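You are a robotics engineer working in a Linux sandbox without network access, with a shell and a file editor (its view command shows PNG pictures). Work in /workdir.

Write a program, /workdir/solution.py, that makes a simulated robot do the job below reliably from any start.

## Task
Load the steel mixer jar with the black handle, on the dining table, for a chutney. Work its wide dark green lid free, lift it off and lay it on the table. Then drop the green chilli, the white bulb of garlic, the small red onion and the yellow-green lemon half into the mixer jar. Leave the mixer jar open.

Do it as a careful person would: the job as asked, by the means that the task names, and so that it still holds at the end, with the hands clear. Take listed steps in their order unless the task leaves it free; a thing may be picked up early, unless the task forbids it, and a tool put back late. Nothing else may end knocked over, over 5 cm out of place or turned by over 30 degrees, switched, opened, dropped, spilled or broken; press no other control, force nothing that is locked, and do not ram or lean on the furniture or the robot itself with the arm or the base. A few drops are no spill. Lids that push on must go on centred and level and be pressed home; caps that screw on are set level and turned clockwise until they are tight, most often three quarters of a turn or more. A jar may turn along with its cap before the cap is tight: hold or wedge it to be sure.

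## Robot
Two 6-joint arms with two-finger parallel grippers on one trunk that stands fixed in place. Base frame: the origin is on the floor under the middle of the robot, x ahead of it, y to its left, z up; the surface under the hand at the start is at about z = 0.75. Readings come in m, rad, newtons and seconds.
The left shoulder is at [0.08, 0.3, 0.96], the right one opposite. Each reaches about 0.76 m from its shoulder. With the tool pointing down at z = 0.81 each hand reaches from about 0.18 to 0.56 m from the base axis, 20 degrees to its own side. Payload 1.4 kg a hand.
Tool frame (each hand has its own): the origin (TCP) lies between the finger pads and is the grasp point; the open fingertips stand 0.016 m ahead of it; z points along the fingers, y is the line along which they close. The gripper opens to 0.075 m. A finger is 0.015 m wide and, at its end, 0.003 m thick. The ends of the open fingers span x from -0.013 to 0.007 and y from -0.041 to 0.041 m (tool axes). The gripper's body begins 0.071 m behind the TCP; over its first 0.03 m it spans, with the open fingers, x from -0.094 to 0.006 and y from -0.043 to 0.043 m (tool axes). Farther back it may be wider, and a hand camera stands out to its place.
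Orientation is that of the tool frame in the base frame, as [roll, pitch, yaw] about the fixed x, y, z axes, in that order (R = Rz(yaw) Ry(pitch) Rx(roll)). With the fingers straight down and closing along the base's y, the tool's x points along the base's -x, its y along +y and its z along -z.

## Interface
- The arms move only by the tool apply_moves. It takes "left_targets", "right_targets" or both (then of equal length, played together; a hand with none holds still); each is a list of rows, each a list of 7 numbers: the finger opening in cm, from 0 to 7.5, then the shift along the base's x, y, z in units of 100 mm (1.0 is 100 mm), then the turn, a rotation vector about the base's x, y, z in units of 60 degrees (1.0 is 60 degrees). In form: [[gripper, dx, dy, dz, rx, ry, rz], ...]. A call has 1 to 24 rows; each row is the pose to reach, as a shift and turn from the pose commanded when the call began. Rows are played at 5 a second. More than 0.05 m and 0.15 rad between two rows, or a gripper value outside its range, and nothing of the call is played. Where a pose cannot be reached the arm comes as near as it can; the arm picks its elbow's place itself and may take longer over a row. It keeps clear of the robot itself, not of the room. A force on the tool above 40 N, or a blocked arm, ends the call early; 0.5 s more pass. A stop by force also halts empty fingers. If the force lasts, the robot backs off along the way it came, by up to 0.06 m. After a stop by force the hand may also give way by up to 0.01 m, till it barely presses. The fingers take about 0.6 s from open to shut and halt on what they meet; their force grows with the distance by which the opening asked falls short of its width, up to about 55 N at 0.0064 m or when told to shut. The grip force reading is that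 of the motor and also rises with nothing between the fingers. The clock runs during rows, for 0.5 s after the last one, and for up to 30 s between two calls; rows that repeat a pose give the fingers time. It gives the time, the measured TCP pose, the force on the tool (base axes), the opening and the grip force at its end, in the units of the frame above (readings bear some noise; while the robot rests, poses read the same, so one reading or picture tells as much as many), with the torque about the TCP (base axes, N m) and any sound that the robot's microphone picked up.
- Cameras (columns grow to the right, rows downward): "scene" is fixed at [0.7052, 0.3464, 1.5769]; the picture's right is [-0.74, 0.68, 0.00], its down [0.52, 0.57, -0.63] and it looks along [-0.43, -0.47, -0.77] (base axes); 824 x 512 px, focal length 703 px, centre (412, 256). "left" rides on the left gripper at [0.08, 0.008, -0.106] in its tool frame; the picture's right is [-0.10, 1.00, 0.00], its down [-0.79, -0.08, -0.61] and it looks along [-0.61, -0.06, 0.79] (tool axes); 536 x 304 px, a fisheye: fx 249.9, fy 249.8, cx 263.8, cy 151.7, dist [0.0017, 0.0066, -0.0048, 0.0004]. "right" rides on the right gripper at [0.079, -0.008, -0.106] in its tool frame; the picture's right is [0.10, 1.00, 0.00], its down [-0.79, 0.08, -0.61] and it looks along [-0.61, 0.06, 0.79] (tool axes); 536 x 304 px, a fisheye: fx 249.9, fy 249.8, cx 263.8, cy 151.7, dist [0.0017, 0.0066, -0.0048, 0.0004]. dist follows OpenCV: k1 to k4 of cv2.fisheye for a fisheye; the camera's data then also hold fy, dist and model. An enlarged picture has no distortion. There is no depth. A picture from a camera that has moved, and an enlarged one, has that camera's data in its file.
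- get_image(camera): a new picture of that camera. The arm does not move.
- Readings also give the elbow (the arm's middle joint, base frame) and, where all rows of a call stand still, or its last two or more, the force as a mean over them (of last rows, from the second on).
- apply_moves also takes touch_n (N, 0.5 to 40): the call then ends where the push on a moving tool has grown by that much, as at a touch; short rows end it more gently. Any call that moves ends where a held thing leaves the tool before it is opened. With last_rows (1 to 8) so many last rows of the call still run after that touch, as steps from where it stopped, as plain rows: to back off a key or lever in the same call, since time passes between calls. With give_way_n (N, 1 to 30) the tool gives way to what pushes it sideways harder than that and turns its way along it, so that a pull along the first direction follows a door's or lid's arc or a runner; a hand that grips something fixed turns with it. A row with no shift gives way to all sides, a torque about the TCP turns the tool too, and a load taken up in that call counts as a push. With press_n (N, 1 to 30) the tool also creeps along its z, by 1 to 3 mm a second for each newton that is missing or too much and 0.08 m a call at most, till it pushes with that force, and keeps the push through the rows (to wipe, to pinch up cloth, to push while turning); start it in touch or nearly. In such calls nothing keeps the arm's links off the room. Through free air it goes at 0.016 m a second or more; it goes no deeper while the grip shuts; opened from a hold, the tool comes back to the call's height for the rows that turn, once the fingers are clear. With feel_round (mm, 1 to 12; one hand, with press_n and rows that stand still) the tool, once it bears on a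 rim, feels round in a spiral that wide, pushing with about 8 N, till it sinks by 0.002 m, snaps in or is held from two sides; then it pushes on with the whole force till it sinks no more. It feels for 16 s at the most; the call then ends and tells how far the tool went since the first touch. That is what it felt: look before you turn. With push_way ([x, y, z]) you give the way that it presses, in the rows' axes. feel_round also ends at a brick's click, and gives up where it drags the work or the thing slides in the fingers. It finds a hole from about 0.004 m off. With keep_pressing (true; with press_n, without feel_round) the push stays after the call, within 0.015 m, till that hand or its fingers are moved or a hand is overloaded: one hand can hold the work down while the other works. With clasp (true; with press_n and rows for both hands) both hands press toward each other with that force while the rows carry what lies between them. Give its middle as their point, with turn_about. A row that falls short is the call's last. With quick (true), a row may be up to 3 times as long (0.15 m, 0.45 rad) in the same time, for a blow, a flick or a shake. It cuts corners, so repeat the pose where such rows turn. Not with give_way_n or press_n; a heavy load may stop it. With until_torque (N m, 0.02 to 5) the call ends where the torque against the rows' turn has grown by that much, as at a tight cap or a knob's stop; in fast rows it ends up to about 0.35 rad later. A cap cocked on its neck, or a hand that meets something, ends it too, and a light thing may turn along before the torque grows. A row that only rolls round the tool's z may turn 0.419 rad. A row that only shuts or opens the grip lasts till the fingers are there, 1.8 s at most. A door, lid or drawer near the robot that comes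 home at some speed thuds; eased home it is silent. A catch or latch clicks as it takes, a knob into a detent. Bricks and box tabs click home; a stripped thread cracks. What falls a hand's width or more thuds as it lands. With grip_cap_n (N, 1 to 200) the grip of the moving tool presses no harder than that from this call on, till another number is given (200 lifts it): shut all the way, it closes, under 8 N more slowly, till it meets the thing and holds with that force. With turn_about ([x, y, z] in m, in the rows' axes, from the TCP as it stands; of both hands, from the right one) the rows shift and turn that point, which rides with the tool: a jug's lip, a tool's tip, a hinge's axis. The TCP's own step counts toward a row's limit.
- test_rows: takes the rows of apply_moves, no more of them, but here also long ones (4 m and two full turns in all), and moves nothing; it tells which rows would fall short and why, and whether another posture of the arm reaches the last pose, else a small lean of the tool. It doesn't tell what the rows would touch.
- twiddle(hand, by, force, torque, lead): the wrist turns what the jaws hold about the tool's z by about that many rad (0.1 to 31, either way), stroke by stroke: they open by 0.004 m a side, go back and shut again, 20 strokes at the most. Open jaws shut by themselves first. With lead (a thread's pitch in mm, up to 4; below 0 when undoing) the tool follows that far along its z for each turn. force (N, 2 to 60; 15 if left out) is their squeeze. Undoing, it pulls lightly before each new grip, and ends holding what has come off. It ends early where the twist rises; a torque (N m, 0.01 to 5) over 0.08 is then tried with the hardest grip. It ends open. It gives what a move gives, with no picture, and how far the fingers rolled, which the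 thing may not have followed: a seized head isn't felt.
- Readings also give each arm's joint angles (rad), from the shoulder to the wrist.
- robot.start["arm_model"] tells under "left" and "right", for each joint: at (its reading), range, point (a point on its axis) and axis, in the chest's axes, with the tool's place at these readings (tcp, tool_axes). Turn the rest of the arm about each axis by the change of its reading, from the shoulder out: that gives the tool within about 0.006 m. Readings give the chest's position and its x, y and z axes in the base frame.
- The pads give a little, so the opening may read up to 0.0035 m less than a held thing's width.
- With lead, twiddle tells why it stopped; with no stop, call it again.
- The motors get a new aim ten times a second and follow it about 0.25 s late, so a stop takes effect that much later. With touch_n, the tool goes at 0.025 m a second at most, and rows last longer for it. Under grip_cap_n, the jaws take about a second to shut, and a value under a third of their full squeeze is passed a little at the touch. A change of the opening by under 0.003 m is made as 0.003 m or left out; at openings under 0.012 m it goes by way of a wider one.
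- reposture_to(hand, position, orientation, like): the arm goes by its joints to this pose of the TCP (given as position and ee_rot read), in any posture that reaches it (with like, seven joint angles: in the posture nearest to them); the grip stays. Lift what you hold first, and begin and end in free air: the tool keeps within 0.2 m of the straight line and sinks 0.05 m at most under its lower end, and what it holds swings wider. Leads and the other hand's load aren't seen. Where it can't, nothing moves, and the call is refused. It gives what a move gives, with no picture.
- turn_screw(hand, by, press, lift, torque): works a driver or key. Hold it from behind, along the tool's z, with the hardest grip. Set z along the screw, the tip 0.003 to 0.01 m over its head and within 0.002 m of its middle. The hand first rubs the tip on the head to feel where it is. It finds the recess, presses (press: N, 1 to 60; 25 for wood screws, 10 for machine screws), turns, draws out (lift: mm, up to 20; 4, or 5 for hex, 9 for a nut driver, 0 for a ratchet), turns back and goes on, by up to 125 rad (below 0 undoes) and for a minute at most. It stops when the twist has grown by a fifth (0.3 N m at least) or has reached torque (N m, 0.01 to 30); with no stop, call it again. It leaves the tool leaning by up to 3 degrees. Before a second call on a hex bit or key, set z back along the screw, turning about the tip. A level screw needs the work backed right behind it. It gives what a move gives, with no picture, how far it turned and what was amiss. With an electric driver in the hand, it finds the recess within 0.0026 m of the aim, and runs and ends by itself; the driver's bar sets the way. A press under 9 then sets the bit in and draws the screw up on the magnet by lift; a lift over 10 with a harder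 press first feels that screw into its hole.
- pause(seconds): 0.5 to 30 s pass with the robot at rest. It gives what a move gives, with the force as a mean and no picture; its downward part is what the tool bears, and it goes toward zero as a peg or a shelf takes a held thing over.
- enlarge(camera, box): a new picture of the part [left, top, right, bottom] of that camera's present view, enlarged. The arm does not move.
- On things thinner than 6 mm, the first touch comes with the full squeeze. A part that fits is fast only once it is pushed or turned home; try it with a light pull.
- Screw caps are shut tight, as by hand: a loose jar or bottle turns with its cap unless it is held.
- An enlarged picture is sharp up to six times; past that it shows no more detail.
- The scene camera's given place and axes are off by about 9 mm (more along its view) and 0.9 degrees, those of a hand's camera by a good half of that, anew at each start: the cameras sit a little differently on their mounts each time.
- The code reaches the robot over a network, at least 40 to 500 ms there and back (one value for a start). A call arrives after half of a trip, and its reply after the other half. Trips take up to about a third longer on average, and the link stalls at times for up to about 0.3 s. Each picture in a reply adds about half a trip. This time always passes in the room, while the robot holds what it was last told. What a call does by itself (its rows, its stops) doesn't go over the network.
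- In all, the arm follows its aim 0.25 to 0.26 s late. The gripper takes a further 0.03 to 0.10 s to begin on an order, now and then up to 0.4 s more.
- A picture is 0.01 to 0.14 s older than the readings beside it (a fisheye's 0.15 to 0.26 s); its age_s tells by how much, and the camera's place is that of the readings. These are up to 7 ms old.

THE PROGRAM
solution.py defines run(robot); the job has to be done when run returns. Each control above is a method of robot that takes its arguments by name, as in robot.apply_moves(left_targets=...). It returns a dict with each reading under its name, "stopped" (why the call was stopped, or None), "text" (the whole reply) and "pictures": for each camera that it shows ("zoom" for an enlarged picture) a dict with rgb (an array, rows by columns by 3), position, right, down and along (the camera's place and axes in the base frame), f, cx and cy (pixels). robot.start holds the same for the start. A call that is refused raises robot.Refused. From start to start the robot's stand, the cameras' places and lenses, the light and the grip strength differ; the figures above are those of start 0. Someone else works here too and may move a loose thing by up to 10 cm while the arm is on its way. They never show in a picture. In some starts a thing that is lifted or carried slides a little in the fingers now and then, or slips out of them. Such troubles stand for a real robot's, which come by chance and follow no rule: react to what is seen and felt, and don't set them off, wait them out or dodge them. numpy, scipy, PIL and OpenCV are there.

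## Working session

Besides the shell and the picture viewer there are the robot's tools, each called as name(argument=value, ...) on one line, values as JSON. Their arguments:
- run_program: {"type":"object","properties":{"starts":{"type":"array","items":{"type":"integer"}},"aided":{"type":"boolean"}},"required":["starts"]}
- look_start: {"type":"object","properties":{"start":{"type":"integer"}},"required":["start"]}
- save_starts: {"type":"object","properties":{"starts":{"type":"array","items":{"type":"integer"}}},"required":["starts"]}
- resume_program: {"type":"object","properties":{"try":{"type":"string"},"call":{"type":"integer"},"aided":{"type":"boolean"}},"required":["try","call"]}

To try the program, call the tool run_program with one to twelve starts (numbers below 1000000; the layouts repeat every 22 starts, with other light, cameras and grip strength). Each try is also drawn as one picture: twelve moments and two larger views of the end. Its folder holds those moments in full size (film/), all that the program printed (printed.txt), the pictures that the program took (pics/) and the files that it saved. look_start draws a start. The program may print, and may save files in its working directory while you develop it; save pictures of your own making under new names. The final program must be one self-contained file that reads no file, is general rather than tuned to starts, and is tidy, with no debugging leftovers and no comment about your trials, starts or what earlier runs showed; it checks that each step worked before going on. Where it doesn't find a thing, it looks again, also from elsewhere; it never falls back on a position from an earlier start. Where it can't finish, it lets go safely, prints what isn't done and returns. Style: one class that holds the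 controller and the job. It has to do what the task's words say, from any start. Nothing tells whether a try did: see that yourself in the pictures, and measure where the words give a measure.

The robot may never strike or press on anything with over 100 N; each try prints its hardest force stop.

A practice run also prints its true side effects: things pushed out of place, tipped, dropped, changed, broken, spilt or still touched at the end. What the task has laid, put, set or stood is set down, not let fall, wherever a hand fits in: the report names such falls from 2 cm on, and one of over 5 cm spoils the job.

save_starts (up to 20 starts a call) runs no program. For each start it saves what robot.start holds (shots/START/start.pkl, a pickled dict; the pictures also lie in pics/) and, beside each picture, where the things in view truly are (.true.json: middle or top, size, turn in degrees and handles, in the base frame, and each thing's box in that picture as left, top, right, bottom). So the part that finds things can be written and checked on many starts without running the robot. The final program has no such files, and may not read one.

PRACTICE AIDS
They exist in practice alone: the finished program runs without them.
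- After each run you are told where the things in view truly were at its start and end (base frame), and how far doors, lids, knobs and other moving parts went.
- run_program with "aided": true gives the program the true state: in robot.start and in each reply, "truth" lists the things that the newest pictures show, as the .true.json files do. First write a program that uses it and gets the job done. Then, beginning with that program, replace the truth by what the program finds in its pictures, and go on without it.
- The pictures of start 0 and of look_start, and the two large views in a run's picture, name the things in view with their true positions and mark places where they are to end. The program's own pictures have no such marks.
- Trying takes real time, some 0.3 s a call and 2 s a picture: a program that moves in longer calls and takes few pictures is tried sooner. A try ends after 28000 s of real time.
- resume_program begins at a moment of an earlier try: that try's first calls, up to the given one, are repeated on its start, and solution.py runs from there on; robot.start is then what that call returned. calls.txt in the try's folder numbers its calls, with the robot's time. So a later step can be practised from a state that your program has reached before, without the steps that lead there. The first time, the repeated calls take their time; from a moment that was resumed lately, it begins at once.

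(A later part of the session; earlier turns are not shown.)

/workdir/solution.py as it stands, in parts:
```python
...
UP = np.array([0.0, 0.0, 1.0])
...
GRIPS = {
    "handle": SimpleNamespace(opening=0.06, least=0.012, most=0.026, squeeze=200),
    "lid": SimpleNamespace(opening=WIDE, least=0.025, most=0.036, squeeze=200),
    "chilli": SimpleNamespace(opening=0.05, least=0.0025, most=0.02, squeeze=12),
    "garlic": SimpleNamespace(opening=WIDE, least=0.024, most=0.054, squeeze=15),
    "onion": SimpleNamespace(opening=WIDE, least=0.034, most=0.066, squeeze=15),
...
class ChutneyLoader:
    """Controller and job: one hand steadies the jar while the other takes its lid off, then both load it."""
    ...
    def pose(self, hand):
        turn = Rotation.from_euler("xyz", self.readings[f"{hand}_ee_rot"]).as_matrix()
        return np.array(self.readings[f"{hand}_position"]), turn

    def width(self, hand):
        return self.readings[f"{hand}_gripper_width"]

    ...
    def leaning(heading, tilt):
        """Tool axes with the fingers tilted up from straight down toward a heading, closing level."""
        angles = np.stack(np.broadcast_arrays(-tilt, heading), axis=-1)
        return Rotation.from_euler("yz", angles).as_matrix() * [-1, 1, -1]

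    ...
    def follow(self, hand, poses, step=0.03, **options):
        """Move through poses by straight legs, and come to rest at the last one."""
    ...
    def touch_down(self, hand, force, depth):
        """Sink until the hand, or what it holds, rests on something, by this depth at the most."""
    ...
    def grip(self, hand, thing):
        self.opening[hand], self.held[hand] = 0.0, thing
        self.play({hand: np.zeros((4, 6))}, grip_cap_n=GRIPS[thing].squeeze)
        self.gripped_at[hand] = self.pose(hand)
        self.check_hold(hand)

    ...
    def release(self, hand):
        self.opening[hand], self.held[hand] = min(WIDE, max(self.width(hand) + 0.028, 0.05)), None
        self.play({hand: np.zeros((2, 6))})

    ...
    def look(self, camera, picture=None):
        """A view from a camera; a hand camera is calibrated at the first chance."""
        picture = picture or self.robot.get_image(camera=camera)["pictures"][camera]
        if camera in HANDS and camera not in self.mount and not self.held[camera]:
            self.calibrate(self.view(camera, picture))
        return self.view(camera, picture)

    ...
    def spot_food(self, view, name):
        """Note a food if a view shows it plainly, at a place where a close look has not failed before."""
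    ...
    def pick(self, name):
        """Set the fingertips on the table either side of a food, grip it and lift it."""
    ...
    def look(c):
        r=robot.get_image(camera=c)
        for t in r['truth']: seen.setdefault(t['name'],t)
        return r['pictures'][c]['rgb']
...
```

resume_program(try="023_start104", call=157, aided=true)

```text
start 104: the program ran to its end; ended at 228 s after 3 calls; force stops 0; side effects: none; picture: runs/028_start104/film.png
truly, at the start (base frame, m): mixer jar middle [0.47, 0.047, 0.834], turned 90.0 degrees; green chilli middle [0.31, 0.141, 0.755], turned -90.0 degrees; garlic middle [0.31, -0.12, 0.769], turned -90.0 degrees; onion middle [0.29, 0.01, 0.773], turned -90.0 degrees; lemon half middle [0.28, -0.22, 0.76], turned -90.0 degrees; steel plate middle [0.53, -0.34, 0.762], turned 102.0 degrees; steel bowl middle [0.58, -0.39, 0.773], turned 157.0 degrees; mixer jar lid middle [0.47, 0.02, 0.93], turned 90.0 degrees; steel tumbler middle [0.75, -0.45, 0.8], turned -90.0 degrees; jar lid middle [0.79, -0.16, 0.811], turned -99.0 degrees; plastic jar middle [0.79, -0.16, 0.783], turned -99.0 degrees
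truly, at the end (base frame, m): mixer jar middle [0.465, 0.047, 0.834], turned 88.0 degrees; green chilli middle [0.475, 0.029, 0.787], turned -26.0 degrees; garlic middle [0.461, -0.004, 0.801], turned -12.0 degrees; onion middle [0.476, 0.037, 0.815], turned 155.0 degrees; lemon half middle [0.436, 0.022, 0.795], turned -40.0 degrees; mixer jar lid middle [0.603, -0.088, 0.771], turned 67.0 degrees; jar lid middle [0.79, -0.16, 0.811], turned -99.0 degrees; steel plate middle [0.53, -0.34, 0.762], turned 102.0 degrees; plastic jar middle [0.79, -0.16, 0.783], turned -99.0 degrees
INSPECT green chilli: r14 z0.787; garlic: r24 z0.801; onion: r21 z0.815; lemon half: r28 z0.795; mixer jar lid: r176 z0.771;
```

resume_program(try="023_start105", call=166, aided=true)

```text
start 105: the program ran to its end; ended at 236 s after 3 calls; force stops 0; side effects: none; picture: runs/029_start105/film.png
truly, at the start (base frame, m): mixer jar middle [0.52, 0.047, 0.834], turned 90.0 degrees; green chilli middle [0.36, 0.141, 0.755], turned -90.0 degrees; garlic middle [0.36, -0.12, 0.769], turned -90.0 degrees; onion middle [0.34, 0.01, 0.773], turned -90.0 degrees; lemon half middle [0.33, -0.22, 0.76], turned -90.0 degrees; steel plate middle [0.58, -0.34, 0.762], turned 102.0 degrees; steel bowl middle [0.63, -0.39, 0.773], turned 157.0 degrees; mixer jar lid middle [0.52, 0.02, 0.93], turned 90.0 degrees; steel tumbler middle [0.8, -0.45, 0.8], turned -90.0 degrees
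truly, at the end (base frame, m): mixer jar middle [0.523, 0.049, 0.834], turned 91.0 degrees; green chilli middle [0.524, 0.018, 0.787], turned -48.0 degrees; garlic middle [0.502, 0.012, 0.802], turned -27.0 degrees; onion middle [0.542, 0.028, 0.808], turned -166.0 degrees; lemon half middle [0.531, -0.01, 0.82], turned -137.0 degrees; mixer jar lid middle [0.651, -0.111, 0.771], turned 71.0 degrees; jar lid middle [0.84, -0.16, 0.811], turned -99.0 degrees; plastic jar middle [0.84, -0.16, 0.783], turned -99.0 degrees; steel plate middle [0.58, -0.34, 0.762], turned 102.0 degrees; orange middle [0.91, 0.105, 0.789], turned 180.0 degrees
INSPECT green chilli: r4 z0.787; garlic: r24 z0.802; onion: r19 z0.808; lemon half: r33 z0.82; mixer jar lid: r184 z0.771;
```

resume_program(try="023_start107", call=165, aided=true)

```text
start 107: the program ran to its end; ended at 234 s after 3 calls; force stops 0; side effects: none; picture: runs/030_start107/film.png
truly, at the start (base frame, m): mixer jar middle [0.52, 0.047, 0.834], turned 90.0 degrees; green chilli middle [0.36, 0.141, 0.755], turned -90.0 degrees; garlic middle [0.36, -0.12, 0.769], turned -90.0 degrees; onion middle [0.34, 0.01, 0.773], turned -90.0 degrees; lemon half middle [0.33, -0.22, 0.76], turned -90.0 degrees; steel plate middle [0.58, -0.34, 0.762], turned 102.0 degrees; steel bowl middle [0.63, -0.39, 0.773], turned 157.0 degrees; mixer jar lid middle [0.52, 0.02, 0.93], turned 90.0 degrees; steel tumbler middle [0.8, -0.45, 0.8], turned -90.0 degrees
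truly, at the end (base frame, m): mixer jar middle [0.519, 0.046, 0.834], turned 93.0 degrees; green chilli middle [0.538, 0.035, 0.787], turned -47.0 degrees; garlic middle [0.497, 0.026, 0.802], turned 18.0 degrees; onion middle [0.539, 0.013, 0.81], turned 151.0 degrees; lemon half middle [0.523, 0.051, 0.815], turned -36.0 degrees; mixer jar lid middle [0.643, -0.113, 0.771], turned 70.0 degrees; jar lid middle [0.84, -0.16, 0.811], turned -99.0 degrees; plastic jar middle [0.84, -0.16, 0.783], turned -99.0 degrees; steel plate middle [0.58, -0.34, 0.762], turned 102.0 degrees; orange middle [0.91, 0.105, 0.789], turned 180.0 degrees
truly, parts that move: spice mill crank turns from 0 (shut) to 360 (open) degrees: 0 at the start, 0 to 0 on the way, 0 at the end
INSPECT green chilli: r24 z0.787; garlic: r24 z0.802; onion: r20 z0.81; lemon half: r32 z0.815; mixer jar lid: r180 z0.771;
```

resume_program(try="023_start108", call=154, aided=true)

```text
start 108: the program ran to its end; ended at 213 s after 3 calls; force stops 0; side effects: none; picture: runs/031_start108/film.png
truly, at the start (base frame, m): mixer jar middle [0.52, 0.047, 0.834], turned 90.0 degrees; green chilli middle [0.36, 0.141, 0.755], turned -90.0 degrees; garlic middle [0.36, -0.12, 0.769], turned -90.0 degrees; onion middle [0.34, 0.01, 0.773], turned -90.0 degrees; lemon half middle [0.33, -0.22, 0.76], turned -90.0 degrees; steel plate middle [0.58, -0.34, 0.762], turned 102.0 degrees; steel bowl middle [0.63, -0.39, 0.773], turned 157.0 degrees; mixer jar lid middle [0.52, 0.02, 0.93], turned 90.0 degrees; steel tumbler middle [0.8, -0.45, 0.8], turned -90.0 degrees
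truly, at the end (base frame, m): mixer jar middle [0.52, 0.046, 0.834], turned 91.0 degrees; green chilli middle [0.535, 0.034, 0.785], turned 131.0 degrees; garlic middle [0.522, -0.006, 0.803], turned -27.0 degrees; onion middle [0.507, 0.035, 0.808], turned -128.0 degrees; lemon half middle [0.549, 0.031, 0.802], turned -45.0 degrees; mixer jar lid middle [0.643, -0.107, 0.771], turned 71.0 degrees; jar lid middle [0.84, -0.16, 0.811], turned -99.0 degrees; plastic jar middle [0.84, -0.16, 0.783], turned -99.0 degrees; steel plate middle [0.58, -0.34, 0.762], turned 102.0 degrees; orange middle [0.91, 0.105, 0.789], turned 180.0 degrees
truly, parts that move: spice mill drawer slides from 0 (shut) to 70 (open) mm: 0 at the start, 0 to 0 on the way, 0 at the end
INSPECT green chilli: r21 z0.785; garlic: r25 z0.803; onion: r21 z0.808; lemon half: r31 z0.802; mixer jar lid: r176 z0.771;
```

resume_program(try="023_start109", call=168, aided=true)

```text
start 109: the program ran to its end; ended at 226 s after 3 calls; force stops 0; side effects: none; picture: runs/032_start109/film.png
truly, at the start (base frame, m): mixer jar middle [0.52, 0.047, 0.834], turned 90.0 degrees; green chilli middle [0.36, 0.141, 0.755], turned -90.0 degrees; garlic middle [0.36, -0.12, 0.769], turned -90.0 degrees; onion middle [0.34, 0.01, 0.773], turned -90.0 degrees; lemon half middle [0.33, -0.22, 0.76], turned -90.0 degrees; steel plate middle [0.58, -0.34, 0.762], turned 102.0 degrees; steel bowl middle [0.63, -0.39, 0.773], turned 157.0 degrees; mixer jar lid middle [0.52, 0.02, 0.93], turned 90.0 degrees
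truly, at the end (base frame, m): mixer jar middle [0.518, 0.043, 0.834], turned 91.0 degrees; green chilli middle [0.528, 0.037, 0.787], turned -20.0 degrees; garlic middle [0.542, 0.01, 0.801], turned -60.0 degrees; onion middle [0.497, 0.015, 0.807], turned -45.0 degrees; lemon half middle [0.538, 0.041, 0.81], turned -91.0 degrees; mixer jar lid middle [0.655, -0.094, 0.771], turned 76.0 degrees; jar lid middle [0.84, -0.16, 0.811], turned -99.0 degrees; plastic jar middle [0.84, -0.16, 0.783], turned -99.0 degrees; steel plate middle [0.58, -0.34, 0.762], turned 102.0 degrees; orange middle [0.91, 0.105, 0.789], turned 180.0 degrees
truly, parts that move: spice mill crank turns from 0 (shut) to 360 (open) degrees: 0 at the start, 0 to 0 on the way, 0 at the end
INSPECT green chilli: r23 z0.787; garlic: r24 z0.801; onion: r21 z0.807; lemon half: r32 z0.81; mixer jar lid: r175 z0.771;
```

resume_program(try="023_start110", call=153, aided=true)

```text
start 110: the program ran to its end; ended at 218 s after 3 calls; force stops 0; side effects: none; picture: runs/033_start110/film.png
truly, at the start (base frame, m): mixer jar middle [0.52, 0.097, 0.834], turned 90.0 degrees; green chilli middle [0.36, 0.191, 0.755], turned -90.0 degrees; garlic middle [0.36, -0.07, 0.769], turned -90.0 degrees; onion middle [0.34, 0.06, 0.773], turned -90.0 degrees; lemon half middle [0.33, -0.17, 0.76], turned -90.0 degrees; steel plate middle [0.58, -0.29, 0.762], turned 102.0 degrees; steel bowl middle [0.63, -0.34, 0.773], turned 157.0 degrees; mixer jar lid middle [0.52, 0.07, 0.93], turned 90.0 degrees; steel tumbler middle [0.8, -0.4, 0.8], turned -90.0 degrees
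truly, at the end (base frame, m): mixer jar middle [0.52, 0.098, 0.834], turned 92.0 degrees; green chilli middle [0.538, 0.087, 0.787], turned 129.0 degrees; garlic middle [0.516, 0.047, 0.801], turned -31.0 degrees; onion middle [0.532, 0.088, 0.813], turned -61.0 degrees; lemon half middle [0.493, 0.078, 0.795], turned -88.0 degrees; mixer jar lid middle [0.66, -0.063, 0.771], turned 79.0 degrees; jar lid middle [0.84, -0.11, 0.811], turned -99.0 degrees; plastic jar middle [0.84, -0.11, 0.783], turned -99.0 degrees; steel plate middle [0.58, -0.29, 0.762], turned 102.0 degrees; orange middle [0.91, 0.155, 0.789], turned 180.0 degrees
truly, parts that move: spice mill crank turns from 0 (shut) to 360 (open) degrees: 0 at the start, 0 to 0 on the way, 0 at the end
INSPECT green chilli: r23 z0.787; garlic: r25 z0.801; onion: r20 z0.813; lemon half: r29 z0.795; mixer jar lid: r193 z0.771;
```

resume_program(try="023_start112", call=168, aided=true)

```text
start 112: the program ran to its end; ended at 247 s after 3 calls; force stops 0; side effects: none; picture: runs/034_start112/film.png
truly, at the start (base frame, m): mixer jar middle [0.52, 0.047, 0.834], turned 90.0 degrees; green chilli middle [0.36, 0.141, 0.755], turned -90.0 degrees; garlic middle [0.36, -0.12, 0.769], turned -90.0 degrees; onion middle [0.34, 0.01, 0.773], turned -90.0 degrees; lemon half middle [0.33, -0.22, 0.76], turned -90.0 degrees; steel plate middle [0.58, -0.34, 0.762], turned 102.0 degrees; steel bowl middle [0.63, -0.39, 0.773], turned 157.0 degrees; mixer jar lid middle [0.52, 0.02, 0.93], turned 90.0 degrees; steel tumbler middle [0.8, -0.45, 0.8], turned -90.0 degrees
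truly, at the end (base frame, m): mixer jar middle [0.519, 0.048, 0.834], turned 88.0 degrees; green chilli middle [0.537, 0.036, 0.787], turned -51.0 degrees; garlic middle [0.536, 0.009, 0.802], turned -50.0 degrees; onion middle [0.497, 0.026, 0.819], turned -63.0 degrees; lemon half middle [0.537, -0.008, 0.827], turned -44.0 degrees; mixer jar lid middle [0.646, -0.105, 0.771], turned 71.0 degrees; jar lid middle [0.84, -0.16, 0.811], turned -99.0 degrees; plastic jar middle [0.84, -0.16, 0.783], turned -99.0 degrees; steel plate middle [0.58, -0.34, 0.762], turned 102.0 degrees; orange middle [0.91, 0.105, 0.789], turned 180.0 degrees
truly, parts that move: spice mill drawer slides from 0 (shut) to 70 (open) mm: 0 at the start, 0 to 0 on the way, 0 at the end
INSPECT green chilli: r24 z0.787; garlic: r22 z0.802; onion: r22 z0.819; lemon half: r35 z0.827; mixer jar lid: r180 z0.771;
```

```bash
cd /workdir; cp dev/final_023.py solution.py; cmp solution.py runs/023_start112/solution.py && echo "same as the tried program"; tail -4 solution.py; python - <<'E'
import glob,cv2,numpy as np,os
def sheet(groups,out,cols):
    rows=[]
    for s,sl in groups:
        fs=sorted(glob.glob(f'runs/023_start{s}/pics/*.png'))[sl]; ims=[]
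        for f in fs:
            im=cv2.resize(cv2.imread(f),(200,114),interpolation=cv2.INTER_AREA); cv2.putText(im,f"{s} {os.path.basename(f)[:5]}",(2,11),0,0.4,(0,255,255),1); ims.append(im)
        while len(ims)%cols: ims.append(np.zeros_like(ims[0]))
        rows+=[np.hstack(ims[i:i+cols]) for i in range(0,len(ims),cols)]
    cv2.imwrite(out,np.vstack(rows))
sheet([(109,slice(-21,-5)),(112,slice(-21,-5)),(111,slice(-45,-5))],'dev/m2.png',8)
E
```

```text
same as the tried program


def run(robot):
    ChutneyLoader(robot).run()
```

View /workdir/dev/m2.png

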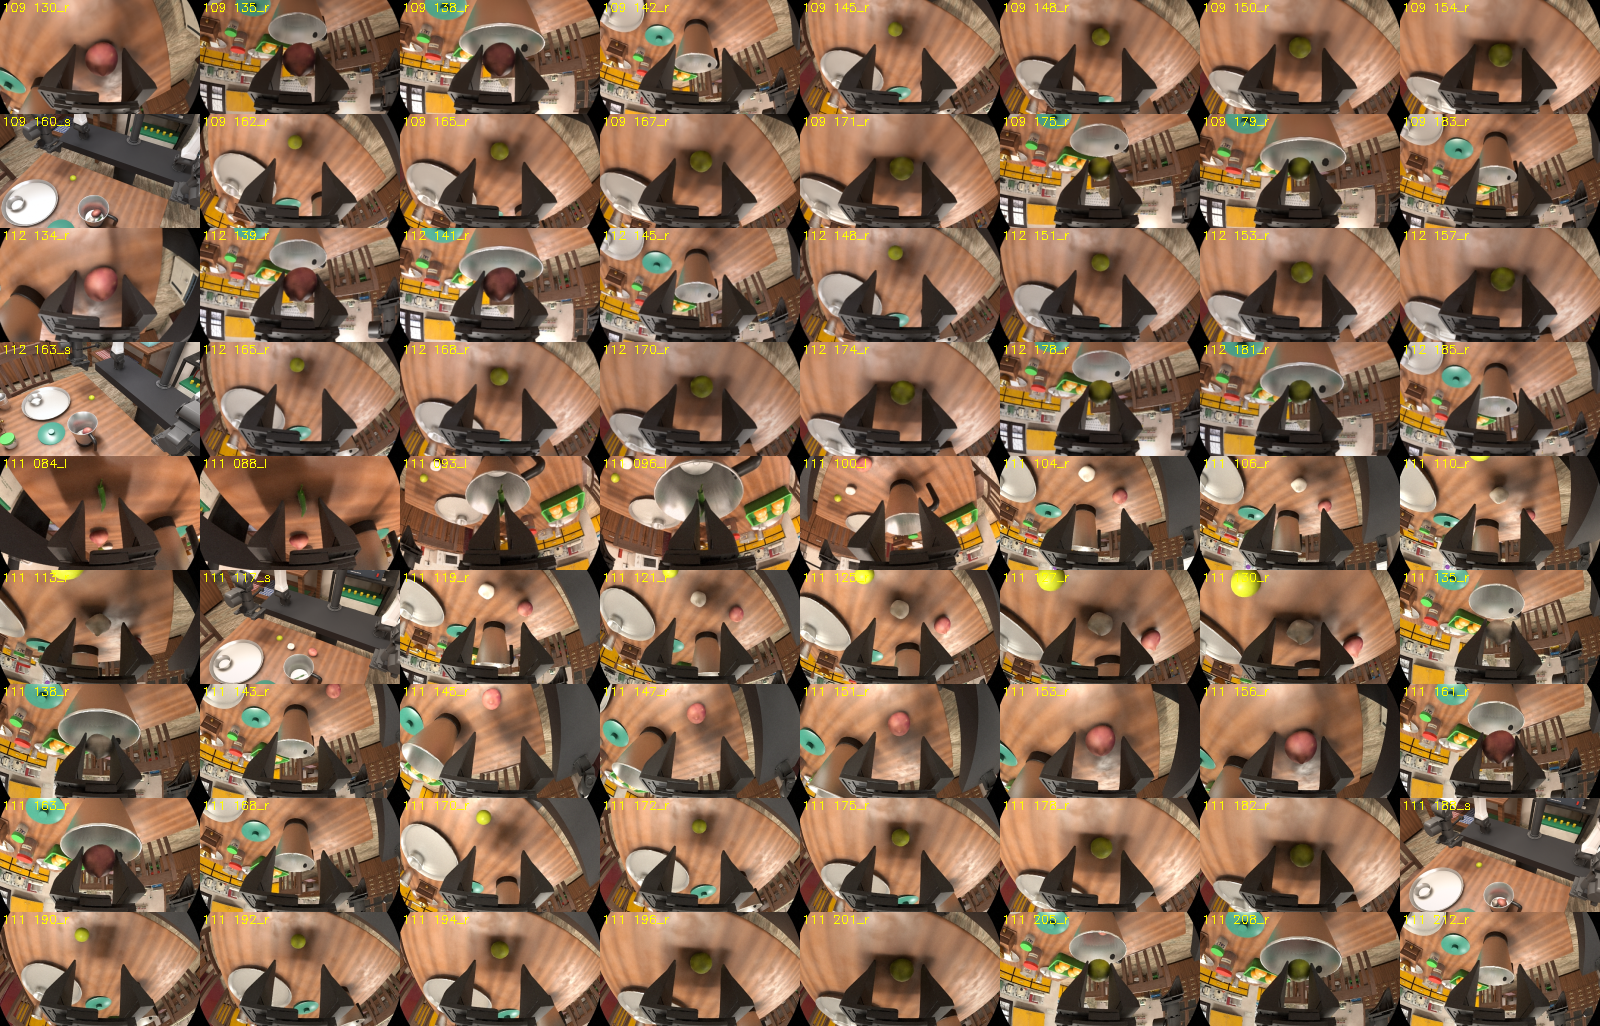

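```bash
cd /workdir; cat > dev/e14.py <<'E'

def run(robot):
    j=ChutneyLoader(robot); h='right'; GRIPS['lemon'].squeeze=CAP
    p0,R=j.pose(h); out=[]
    for k in range(5):
        try:
            if k==0:
                j.grip(h,'lemon'); j.follow(h,[(j.pose(h)[0]+0.08*UP,R)],step=0.02)
            else:
                j.food.clear(); j.spot_food(j.look(h),'lemon'); j.pick('lemon')
            p=j.pose(h)[0]; w=j.width(h)
            j.follow(h,[(p+[0.06,0,0.03],j.leaning(0.5,0.5)),(p,R)])
            j.follow(h,[(p0+0.012*UP,R)]); j.touch_down(h,2,0.05); out.append(f'held {w*1000:.1f}')
        except (j.Setback,KeyError) as e: out.append('LOST' if 'left the tool' in str(e) else str(e)[:40])
        j.release(h); j.way_out[h]=None; j.follow(h,[(p0+0.13*UP,R)])
    print('squeeze',CAP,out)
E
(cat dev/final_023.py; echo CAP=12; cat dev/e14.py) > solution.py; sed -n '/^12[1-4] /p' runs/016_start20/moves.txt | cut -c1-90
```

```text
121 t193 load_all.load.pick.touch_down r n8 g7.5 d[0.0, 0.0, 0.0] {'press_n': 3.5, 'push_w
122 PIC 41 right load_all.load.pick.locate_food
123 t197 load_all.load.pick.grip r n4 g0.0 d[0.0, 0.0, 0.0] {'grip_cap_n': 12} -> [330.1, 
124 t200 load_all.load.pick.withdraw r n5 g0.0 d[0.0, 0.0, 80.0]  -> [321.4, -222.2, 835.1
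```

resume_program(try="016_start20", call=122, aided=true)

```text
start 20: the program ran to its end; ended at 322 s after 76 calls; force stops 0; side effects: none; picture: runs/035_start20/film.png
truly, at the start (base frame, m): mixer jar middle [0.52, 0.047, 0.834], turned 90.0 degrees; green chilli middle [0.36, 0.141, 0.755], turned -90.0 degrees; garlic middle [0.36, -0.12, 0.769], turned -90.0 degrees; onion middle [0.34, 0.01, 0.773], turned -90.0 degrees; lemon half middle [0.33, -0.22, 0.76], turned -90.0 degrees; steel plate middle [0.58, -0.34, 0.762], turned 102.0 degrees; steel bowl middle [0.63, -0.39, 0.773], turned 157.0 degrees; mixer jar lid middle [0.52, 0.02, 0.93], turned 90.0 degrees; steel tumbler middle [0.8, -0.45, 0.8], turned -90.0 degrees
truly, at the end (base frame, m): mixer jar middle [0.521, 0.048, 0.834], turned 90.0 degrees; green chilli middle [0.525, 0.017, 0.787], turned 147.0 degrees; garlic middle [0.496, 0.014, 0.802], turned -48.0 degrees; onion middle [0.539, 0.012, 0.818], turned -144.0 degrees; lemon half middle [0.334, -0.224, 0.76], turned -97.0 degrees; steel plate middle [0.58, -0.34, 0.762], turned 102.0 degrees; mixer jar lid middle [0.645, -0.098, 0.771], turned 67.0 degrees; steel bowl middle [0.63, -0.39, 0.773], turned 157.0 degrees
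truly, parts that move: spice mill drawer slides from 0 (shut) to 70 (open) mm: 0 at the start, 0 to 0 on the way, 0 at the end
squeeze 12 ['LOST', 'held 34.3', 'held 34.3', 'held 34.7', 'held 34.3']
```

```bash
cd /workdir && cp /workdir/dev/final_023.py /workdir/solution.py && cmp /workdir/solution.py /workdir/runs/023_start112/solution.py && echo same && wc solution.py && python -m py_compile solution.py && ls runs | tail -30
```

```text
same
 1050  6319 56621 solution.py
022_start13
022_start33
022_start34
022_start35
022_start38
022_start39
023_start101
023_start102
023_start103
023_start104
023_start105
023_start106
023_start107
023_start108
023_start109
023_start110
023_start111
023_start112
024_start106
025_start101
026_start102
027_start103
028_start104
029_start105
030_start107
031_start108
032_start109
033_start110
034_start112
035_start20
```

```bash
cd /workdir && sed -n 1,420p dev/final_023.py
```

```text
"""Open the mixer jar, lay its lid on the table and drop the four chutney ingredients in."""
from types import SimpleNamespace

import cv2
import numpy as np
from scipy.sparse.csgraph import shortest_path
from scipy.spatial.transform import Rotation

UP = np.array([0.0, 0.0, 1.0])
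LEVEL = np.array([1.0, 1.0, 0.0])
TABLE = 0.75
CELL = 0.01
GRID = np.stack(np.broadcast_arrays(*np.ogrid[0.1:1.0:CELL, -0.6:0.6:CELL], TABLE), axis=-1)

# The arms, in metres.
HANDS = {"left": 1, "right": -1}
OTHER = {"left": "right", "right": "left"}
SHOULDER = np.array([0.06, 0.3, 0.96])
UPPER_ARM, FOREARM, WRIST_LINK = 0.264, 0.252, 0.074
WRIST = np.array([-0.043, 0.0, -0.167])
MOTOR_OUT, MOTOR_RADIUS = 0.072, 0.048
WIDE, TIP = 0.075, 0.016

# A finger's outline in the tool's axes, with y counted outward from its inner face.
FINGER = np.array([
    (-0.07, 0, -0.066), (-0.039, 0, -0.03), (-0.0244, 0, -0.01), (-0.0138, 0, 0.005), (-0.005, 0, 0.016),
    (0.005, 0, 0.0165), (0.007, 0.003, 0.016), (0.007, 0.0042, 0.008), (0.007, 0.0055, 0), (0.007, 0.0075, -0.01),
    (0.007, 0.0157, -0.03), (0.007, 0.024, -0.05), (0.007, 0.024, -0.07)])
# Balls (x, y, z, radius) that cover a finger, and the gripper's body, camera and wrist.
FINGER_BALLS = [(0, 0.002, 0.012, 0.004), (-0.005, 0.002, -0.003, 0.007), (0.002, 0.007, -0.022, 0.006),
                (-0.026, 0.003, -0.022, 0.007), (0, 0.016, -0.05, 0.009), (-0.048, 0.006, -0.05, 0.01)]
BODY_BALLS = [(-0.075, -0.03, -0.088, 0.02), (-0.075, 0.03, -0.088, 0.02), (-0.015, -0.035, -0.09, 0.022),
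              (-0.015, 0.035, -0.09, 0.022), (-0.043, 0, -0.12, 0.04), (-0.043, 0, -0.175, 0.055),
              (-0.043, 0, -0.24, 0.05), (0.035, 0, -0.12, 0.015), (0.082, 0, -0.112, 0.024)]

# The jar and its lid: radii, and heights over the table.
FOOT_RADIUS, FOOT_LOW, FOOT_HIGH = 0.0485, 0.006, 0.031
RIM_RADIUS, RIM_HIGH = 0.0635, 0.168
HANDLE_OUT, HANDLE_RADIUS, HANDLE_LOW, HANDLE_GRIP, HANDLE_HIGH = 0.109, 0.009, 0.060, 0.095, 0.152
LID_RADIUS, LID_SKIRT, LID_HIGH = 0.0693, 0.011, 0.171
# These heights count from the lid's upper edge.
KNOB_RADIUS, KNOB_LOW, KNOB_HIGH, LID_DEPTH = 0.0156, 0.003, 0.021, 0.02

KNOB_TILT = 0.78
# How far the soft joints let a hand drift outward as it presses down.
CREEP = 0.004

# The ingredients in the order of loading: the radius of the outline and the height of its middle.
FOODS = {
    "chilli": SimpleNamespace(radius=0.034, middle=0.005),
    "garlic": SimpleNamespace(radius=0.021, middle=0.017),
    "onion": SimpleNamespace(radius=0.025, middle=0.022),
    "lemon": SimpleNamespace(radius=0.019, middle=0.004),
}
# For all that is gripped: the opening beforehand, the least and most opening of a hold, and the squeeze in newtons.
GRIPS = {
    "handle": SimpleNamespace(opening=0.06, least=0.012, most=0.026, squeeze=200),
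    "lid": SimpleNamespace(opening=WIDE, least=0.025, most=0.036, squeeze=200),
    "chilli": SimpleNamespace(opening=0.05, least=0.0025, most=0.02, squeeze=12),
    "garlic": SimpleNamespace(opening=WIDE, least=0.024, most=0.054, squeeze=15),
    "onion": SimpleNamespace(opening=WIDE, least=0.034, most=0.066, squeeze=15),
    "lemon": SimpleNamespace(opening=WIDE, least=0.014, most=0.048, squeeze=12),
}


class ChutneyLoader:
    """Controller and job: one hand steadies the jar while the other takes its lid off, then both load it."""

    class Setback(Exception):
        """A step did not work out."""

    def __init__(self, robot):
        self.robot = robot
        self.readings = dict(robot.start)
        self.random = np.random.default_rng(0)
        self.opening = dict.fromkeys(HANDS, WIDE)
        self.held = dict.fromkeys(HANDS)
        self.gripped_at = dict.fromkeys(HANDS)
        self.way_out = dict.fromkeys(HANDS)
        self.table = dict.fromkeys(HANDS, TABLE)
        self.mount = {}
        self.wood = {}
        self.jar = None
        self.jar_open = False
        self.lid = None
        self.food = {}
        self.decoys = []
        self.spare = np.zeros(GRID.shape[:2])
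        self.tabletop = None
        self.setbacks = 0
        self.done = set()

    # ------------------------------------------------------------------ geometry of the arms

    def pose(self, hand):
        turn = Rotation.from_euler("xyz", self.readings[f"{hand}_ee_rot"]).as_matrix()
        return np.array(self.readings[f"{hand}_position"]), turn

    def width(self, hand):
        return self.readings[f"{hand}_gripper_width"]

    @staticmethod
    def toward(heading):
        return np.stack([np.cos(heading), np.sin(heading), 0 * heading], axis=-1)

    @staticmethod
    def span(one, other):
        """The level distance between points."""
        return np.linalg.norm((one - other)[..., :2], axis=-1)

    @staticmethod
    def wrapped(angle, period=2 * np.pi):
        return (angle + period / 2) % period - period / 2

    @staticmethod
    def leaning(heading, tilt):
        """Tool axes with the fingers tilted up from straight down toward a heading, closing level."""
        angles = np.stack(np.broadcast_arrays(-tilt, heading), axis=-1)
        return Rotation.from_euler("yz", angles).as_matrix() * [-1, 1, -1]

    @staticmethod
    def bearing(hand, point):
        return np.arctan2(point[..., 1] - HANDS[hand] * SHOULDER[1], point[..., 0] - SHOULDER[0])

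    @staticmethod
    def reach(hand, positions, turns):
        """How many radians the joints keep from their limits at these tool poses."""
        wrist = positions + turns @ WRIST - SHOULDER * [1, HANDS[hand], 1]
        out = wrist * LEVEL / np.linalg.norm(wrist * LEVEL, axis=-1, keepdims=True)
        side = np.cross(UP, out)
        lean = (turns[..., 2] * side).sum(axis=-1)
        link = turns[..., 2] - lean[..., None] * side
        link /= np.linalg.norm(link, axis=-1, keepdims=True)
        span = wrist - WRIST_LINK * link - 0.02 * out
        stretch = ((span ** 2).sum(axis=-1) - UPPER_ARM ** 2 - FOREARM ** 2) / (2 * UPPER_ARM * FOREARM)
        bend = np.arccos(np.clip(stretch, -1, 1))
        slope = np.arctan2(span[..., 2], (span * out).sum(axis=-1))
        slope -= np.arctan2(UPPER_ARM * np.sin(bend), FOREARM + UPPER_ARM * np.cos(bend))
        pitch = slope - np.arctan2(link[..., 2], (link * out).sum(axis=-1)) - 0.24
        roll = np.arccos(np.clip((turns[..., 0] * np.cross(side, link)).sum(axis=-1), -1, 1))
        return np.min([(bend - 0.3) / 2, 2.8 - bend, 1.535 - abs(pitch), 2.05 - roll, 0.9 - abs(lean)], axis=0)

    def balls(self, hand, positions, turns, opening):
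        """Middles and radii of balls that cover a hand, its wrist motor and what it holds at these tool poses."""
        balls = [(x, side * (opening / 2 + y), z, r) for x, y, z, r in FINGER_BALLS for side in (-1, 1)] + BODY_BALLS
        if self.held[hand] in FOODS:
            balls.append((0, 0, TIP - FOODS[self.held[hand]].middle, FOODS[self.held[hand]].radius))
        elif self.held[hand] == "lid":
            edge = 0.06 * self.toward(np.arange(12) * np.pi / 6) - 0.03 * UP
            balls += [(*point, 0.012) for point in edge @ self.leaning(0.0, KNOB_TILT)]
        balls = np.array(balls)
        middles = positions[..., None, :] + balls[:, :3] @ np.swapaxes(turns, -1, -2)
        wrist = positions + turns @ WRIST
        motor = wrist + MOTOR_OUT * np.cross(turns[..., 2], self.toward(self.bearing(hand, wrist) + np.pi / 2))
        return np.concatenate([middles, motor[..., None, :]], axis=-2), np.append(balls[:, 3], MOTOR_RADIUS)

    def posts(self, hand, ignore):
        """What a hand must keep off, as upright cylinders (x, y, bottom, top, radius)."""
        posts = [(-0.14, y, 0, 0.88, 0.25) for y in (-0.3, -0.1, 0.1, 0.3)] + [(0, 0, 0, 1.6, 0.07)]
        other = OTHER[hand]
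        for (x, y, z), radius in zip(*self.balls(other, *self.pose(other), self.width(other))):
            posts.append((x, y, z - radius, z + radius, radius))
        if self.jar:
            for share in (0.4, 0.7, 1.0):
                radius = FOOT_RADIUS + share * (RIM_RADIUS - FOOT_RADIUS)
                posts.append((*self.jar.foot[:2], TABLE + (share - 0.4) * RIM_HIGH, TABLE + RIM_HIGH, radius))
            if ignore != "handle" and self.jar.heading is not None:
                for out, low in ((HANDLE_OUT, HANDLE_LOW), (0.09, 0.14), (0.075, 0.14)):
                    x, y, _ = self.jar.foot + out * self.toward(self.jar.heading)
                    posts.append((x, y, TABLE + low, TABLE + HANDLE_HIGH + HANDLE_RADIUS, HANDLE_RADIUS))
        if self.lid is not None and "lid" not in self.held.values():
            x, y, z = self.lid
            posts += [(x, y, z - LID_SKIRT, z + KNOB_LOW, LID_RADIUS), (x, y, z, z + KNOB_HIGH, KNOB_RADIUS)]
        for name, sighting in self.food.items():
            if name != ignore:
                top = TABLE + max(2 * FOODS[name].middle, 0.02)
                posts.append((*sighting.place[:2], TABLE, top, FOODS[name].radius))
        return np.array(posts)

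    def room(self, hand, positions, turns, opening, ignore=None):
        """The least gap between a hand, with what it holds, and the things around it at these tool poses."""
        middles, radii = self.balls(hand, positions, turns, opening)
        gaps = []
        for x, y, bottom, top, radius in self.posts(hand, ignore):
            aside = np.hypot(middles[..., 0] - x, middles[..., 1] - y) - radius
            over = np.maximum(middles[..., 2] - top, bottom - middles[..., 2])
            gap = np.hypot(aside.clip(0), over.clip(0)) + np.maximum(aside, over).clip(max=0)
            gaps.append((gap - radii).min(axis=-1))
        return np.min(gaps, axis=0)

    def drawback(self, hand, positions, turns, opening, ignore=None, gap=0.035):
        """A cost that grows as tool poses come nearer than a gap to things, or near the limits of the reach."""
        room, reach = self.room(hand, positions, turns, opening, ignore), self.reach(hand, positions, turns)
        return (((gap - room).clip(0) / 0.01) ** 2 + ((0.2 - reach).clip(0) / 0.1) ** 2
                + 100 * (room < 0.002) + 300 * (reach < 0.05))

    @staticmethod
    def between(start, end, shares):
        """Poses at these shares of the straight way from one pose to another."""
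        swing = Rotation.from_matrix(end[1] @ start[1].T).as_rotvec()
        return (start[0] + np.outer(shares, end[0] - start[0]),
                Rotation.from_rotvec(np.outer(shares, swing)).as_matrix() @ start[1])

    @staticmethod
    def apart(start, end):
        """Distance and angle between two poses."""
        return np.linalg.norm(end[0] - start[0]), Rotation.from_matrix(end[1] @ start[1].T).magnitude()

    def route(self, hand, goal):
        """The poses by which a hand gets to a goal with the most ease and room."""
        nodes = [self.pose(hand), goal]
        tilts = [KNOB_TILT] if self.held[hand] == "lid" else [0.35, 0.7]
        for position, turn in nodes[:2]:
            bearing = self.bearing(hand, position)
            turns = [turn, *self.leaning(bearing, np.array(tilts))]
            for height in {max(position[2], level) for level in (0.88, 0.95, 1.0)}:
                for back in (0, 0.08):
                    via = position * LEVEL + height * UP - back * self.toward(bearing)
                    nodes += [(via, axes) for axes in turns if self.reach(hand, via, axes) > 0.1]
        pairs = np.triu_indices(len(nodes), 1)
        legs = [(nodes[i], nodes[j]) for i, j in zip(*pairs)]
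        positions, turns = map(np.array, zip(*(self.between(*leg, np.linspace(0.03, 0.97, 16)) for leg in legs)))
        lengths = np.array([self.apart(*leg) for leg in legs]) @ [1, 0.1]
        costs = np.zeros((len(nodes), len(nodes)))
        costs[pairs] = 0.04 + lengths * (1 + self.drawback(hand, positions, turns, self.width(hand)).mean(axis=1))
        previous = shortest_path(costs, directed=False, indices=1, return_predecessors=True)[1]
        way = [previous[0]]
        while way[-1] != 1:
            way.append(previous[way[-1]])
        return [nodes[index] for index in way]

    # ------------------------------------------------------------------ moving

    def play(self, steps, **options):
        """Play each hand's rows of shifts and turns; tells why they were stopped, if they were."""
        targets = {f"{hand}_targets": [[100 * self.opening[hand], *(10 * row[:3]), *(3 / np.pi * row[3:])]
                                       for row in np.asarray(rows, float)] for hand, rows in steps.items()}
        reply = self.robot.apply_moves(**targets, **options)
        self.readings.update({"heard": None, **reply})
        return reply["stopped"]

    def follow(self, hand, poses, step=0.03, **options):
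        """Move through poses by straight legs, and come to rest at the last one."""
        path = [self.pose(hand)]
        for pose in poses:
            count = int(max(np.divide(self.apart(path[-1], pose), (step, 0.12)))) + 1
            path += zip(*self.between(path[-1], pose, np.linspace(0, 1, count + 1)[1:]))
        path.append(path[-1])
        margins = self.reach(hand, *map(np.array, zip(*path)))
        if margins.min() < min(margins[0] - 0.02, 0):
            raise self.Setback(f"the {hand} hand's way leads out of its reach")
        for first in range(0, len(path) - 1, 24):
            origin, axes = path[first]
            rows = [[*(position - origin), *Rotation.from_matrix(turn @ axes.T).as_rotvec()]
                    for position, turn in path[first + 1:first + 25]]
            stopped = self.play({hand: rows}, **options)
            if stopped:
                raise self.Setback(f"the {hand} hand was stopped: {stopped}")

    def go(self, hand, position, turn, step=0.02):
        """Move straight through free air and take up what the soft joints fall short."""
        self.follow(hand, [(position, turn)], step)
        if np.linalg.norm(position - self.pose(hand)[0]) > 0.003:
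            self.follow(hand, [(position, turn)], step)

    def travel(self, hand, position, turn):
        """Move to a pose round whatever is in the way."""
        self.withdraw(hand)
        if max(np.divide(self.apart(self.pose(hand), (position, turn)), (0.015, 0.08))) > 1:
            self.follow(hand, self.route(hand, (position, turn)))
        if np.linalg.norm(position - self.pose(hand)[0]) > 0.04:
            raise self.Setback(f"the {hand} hand did not get where it was sent")

    def close_in(self, hand, target, turn, offsets, locate, tolerance):
        """Step up to a target by these offsets from it, locating it anew after each step."""
        self.travel(hand, target + offsets[0], turn)
        for step in range(1, len(offsets) + 2):
            expected, target = target, locate()
            if np.linalg.norm(target - expected) > 0.03:
                raise self.Setback("the target is not where it was")
            if step >= len(offsets) and np.linalg.norm(target + offsets[-1] - self.pose(hand)[0]) < tolerance:
                break
            self.way_out[hand] = (target + offsets[0], turn)
            self.go(hand, target + offsets[min(step, len(offsets) - 1)], turn)

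    def withdraw(self, hand):
        """Back a hand out of a tight place by the way it came."""
        way_out, self.way_out[hand] = self.way_out[hand], None
        if way_out:
            self.follow(hand, [way_out], step=0.02)

    def park(self, hand):
        self.travel(hand, np.array([0.3, 0.33 * HANDS[hand], 0.95]), self.leaning(0.0, 0.1))

    def touch_down(self, hand, force, depth):
        """Sink until the hand, or what it holds, rests on something, by this depth at the most."""
        start = self.pose(hand)[0][2]
        while start - self.pose(hand)[0][2] < depth:
            height = self.pose(hand)[0][2]
            self.play({hand: np.zeros((8, 6))}, press_n=force, push_way=[0, 0, -1])
            if height - self.pose(hand)[0][2] < 0.005:
                return
        raise self.Setback(f"the {hand} hand found nothing to rest on")

    def grip(self, hand, thing):
        self.opening[hand], self.held[hand] = 0.0, thing
        self.play({hand: np.zeros((4, 6))}, grip_cap_n=GRIPS[thing].squeeze)
        self.gripped_at[hand] = self.pose(hand)
        self.check_hold(hand)

    def holds(self, hand):
        thing = self.held[hand]
        return thing is not None and GRIPS[thing].least < self.width(hand) < GRIPS[thing].most

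    def check_hold(self, hand):
        if not self.holds(hand):
            raise self.Setback(f"the {hand} hand has no hold of the {self.held[hand]}")

    def release(self, hand):
        self.opening[hand], self.held[hand] = min(WIDE, max(self.width(hand) + 0.028, 0.05)), None
        self.play({hand: np.zeros((2, 6))})

    # ------------------------------------------------------------------ cameras

    def look(self, camera, picture=None):
        """A view from a camera; a hand camera is calibrated at the first chance."""
        picture = picture or self.robot.get_image(camera=camera)["pictures"][camera]
        if camera in HANDS and camera not in self.mount and not self.held[camera]:
            self.calibrate(self.view(camera, picture))
        return self.view(camera, picture)

    def view(self, camera, picture):
        """A picture with its corrected camera pose, colour maps and the mask of its usable pixels."""
        rgb = picture["rgb"]
        view = SimpleNamespace(
            camera=camera, rgb=rgb, origin=np.array(picture["position"], float),
            axes=np.array([picture["right"], picture["down"], picture["along"]], float),
            focal=np.array([picture["f"], picture.get("fy", picture["f"])]),
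            centre=np.array([picture["cx"], picture["cy"]]), dist=picture.get("dist"))
        rows, columns = np.indices(rgb.shape[:2])
        view.rays = self.rays(view, np.dstack([columns, rows]))
        view.usable = np.ones(rgb.shape[:2], bool)
        view.table = self.table.get(camera, TABLE)
        if camera in HANDS:
            view.origin += self.pose(camera)[1] @ self.mount.get(camera, np.zeros(3))
            view.usable = ~self.hand_mask(view) & (view.rays @ view.axes[2] > np.cos(1.08))
        log = np.log(cv2.GaussianBlur(rgb, (0, 0), 0.7).astype(np.float32) + 8)
        colour = np.dstack([log[..., 0] - log[..., 1], log[..., 2] - log[..., 1], log.mean(axis=2)])
        if camera not in self.wood:
            spots = self.on_level(view, view.rays, TABLE)
            near = (abs(spots[..., 0] - 0.37) < 0.1) & (abs(spots[..., 1]) < 0.3) & view.usable
            near &= colour[..., 0] > np.median(colour[near][:, 0])
            self.wood[camera] = np.median(colour[near], axis=0)
        view.red, view.blue, view.light = np.moveaxis(colour - self.wood[camera], 2, 0)
        view.black = np.clip(-1.3 * view.light - 0.65 * view.red, 0, 2).astype(np.float32)
        return view

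    @staticmethod
    def rays(view, pixels):
        flat = (np.asarray(pixels, float) - view.centre) / view.focal
        size = np.linalg.norm(flat, axis=-1, keepdims=True) + 1e-9
        angle = np.arctan(size)
        if view.dist is not None:
            for _ in range(3):
                angle = size / np.polyval([*view.dist[::-1], 1], np.minimum(angle, 1.4) ** 2)
        return np.concatenate([flat / size * np.sin(angle), np.cos(angle)], axis=-1) @ view.axes

    @staticmethod
    def project(view, points):
        local = (np.asarray(points) - view.origin) @ view.axes.T
        size = np.linalg.norm(local[..., :2], axis=-1, keepdims=True) + 1e-9
        angle = np.minimum(np.arctan2(size, local[..., 2:]), 1.5)
        if view.dist is None:
            off_axis = np.tan(angle)
        else:
            off_axis = angle * np.polyval([*view.dist[::-1], 1], angle ** 2)
        return view.centre + view.focal * local[..., :2] / size * off_axis

    @staticmethod
    def on_level(view, rays, height):
        """Where rays meet a level below the camera; rays that do not sink land far away."""
        return view.origin + rays * (height - view.origin[2]) / np.minimum(rays[..., 2:], -0.01)

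    def sample(self, view, image, points):
        """An image's values at points of the room, and which of those points the view shows."""
        pixels = self.project(view, points).astype(np.float32)
        pixels = pixels.reshape(-1, pixels.shape[-2], 2)
        values = cv2.remap(image, pixels, None, cv2.INTER_LINEAR)
        shown = cv2.remap(view.usable.astype(np.uint8), pixels, None, cv2.INTER_NEAREST) > 0
        return values.reshape(points.shape[:-1]), shown.reshape(points.shape[:-1])

    def finger_outline(self, hand, side):
        """A finger's outline as its hand's camera sees it, in the base frame."""
        position, turn = self.pose(hand)
        outline = FINGER * [1, side, 1] + [0, side * self.width(hand) / 2, 0]
        return position + outline[::side] @ turn.T

    def hand_mask(self, view):
        position, turn = self.pose(view.camera)
        body = [(0.007, y, -0.064) for y in np.linspace(-0.06, 0.06, 7)] + [(0.03, y, -0.12) for y in (0.05, -0.05)]
        outlines = [position + np.array(body) @ turn.T] + [self.finger_outline(view.camera, s) for s in (-1, 1)]
        mask = np.zeros(view.rgb.shape[:2], np.uint8)
        for outline in outlines:
            cv2.fillPoly(mask, [self.project(view, outline).round().astype(np.int32)], 1)
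        if self.held[view.camera] in FOODS:
            food, half = FOODS[self.held[view.camera]], self.width(view.camera) / 2 + 0.005
            sphere = Rotation.create_group("I").apply([0.2, 0.4, 0.9])
            load = sphere * [1.25 * food.radius, half, half] + [0, 0, TIP - food.middle]
            pixels = self.project(view, position + load @ turn.T).round().astype(np.int32)
            cv2.fillConvexPoly(mask, cv2.convexHull(pixels), 1)
        return cv2.dilate(mask, np.ones((7, 7), np.uint8)) > 0

    # ------------------------------------------------------------------ fitting outlines

    def contrast(self, view, edges, gap):
        """For each tried pose, how clearly the picture shows its edges, and what share of them is in view.

        An edge is (image, points, tangents, radius, weight): the image is high on one side of a
        line that runs beside the points at that radius.
        """
```

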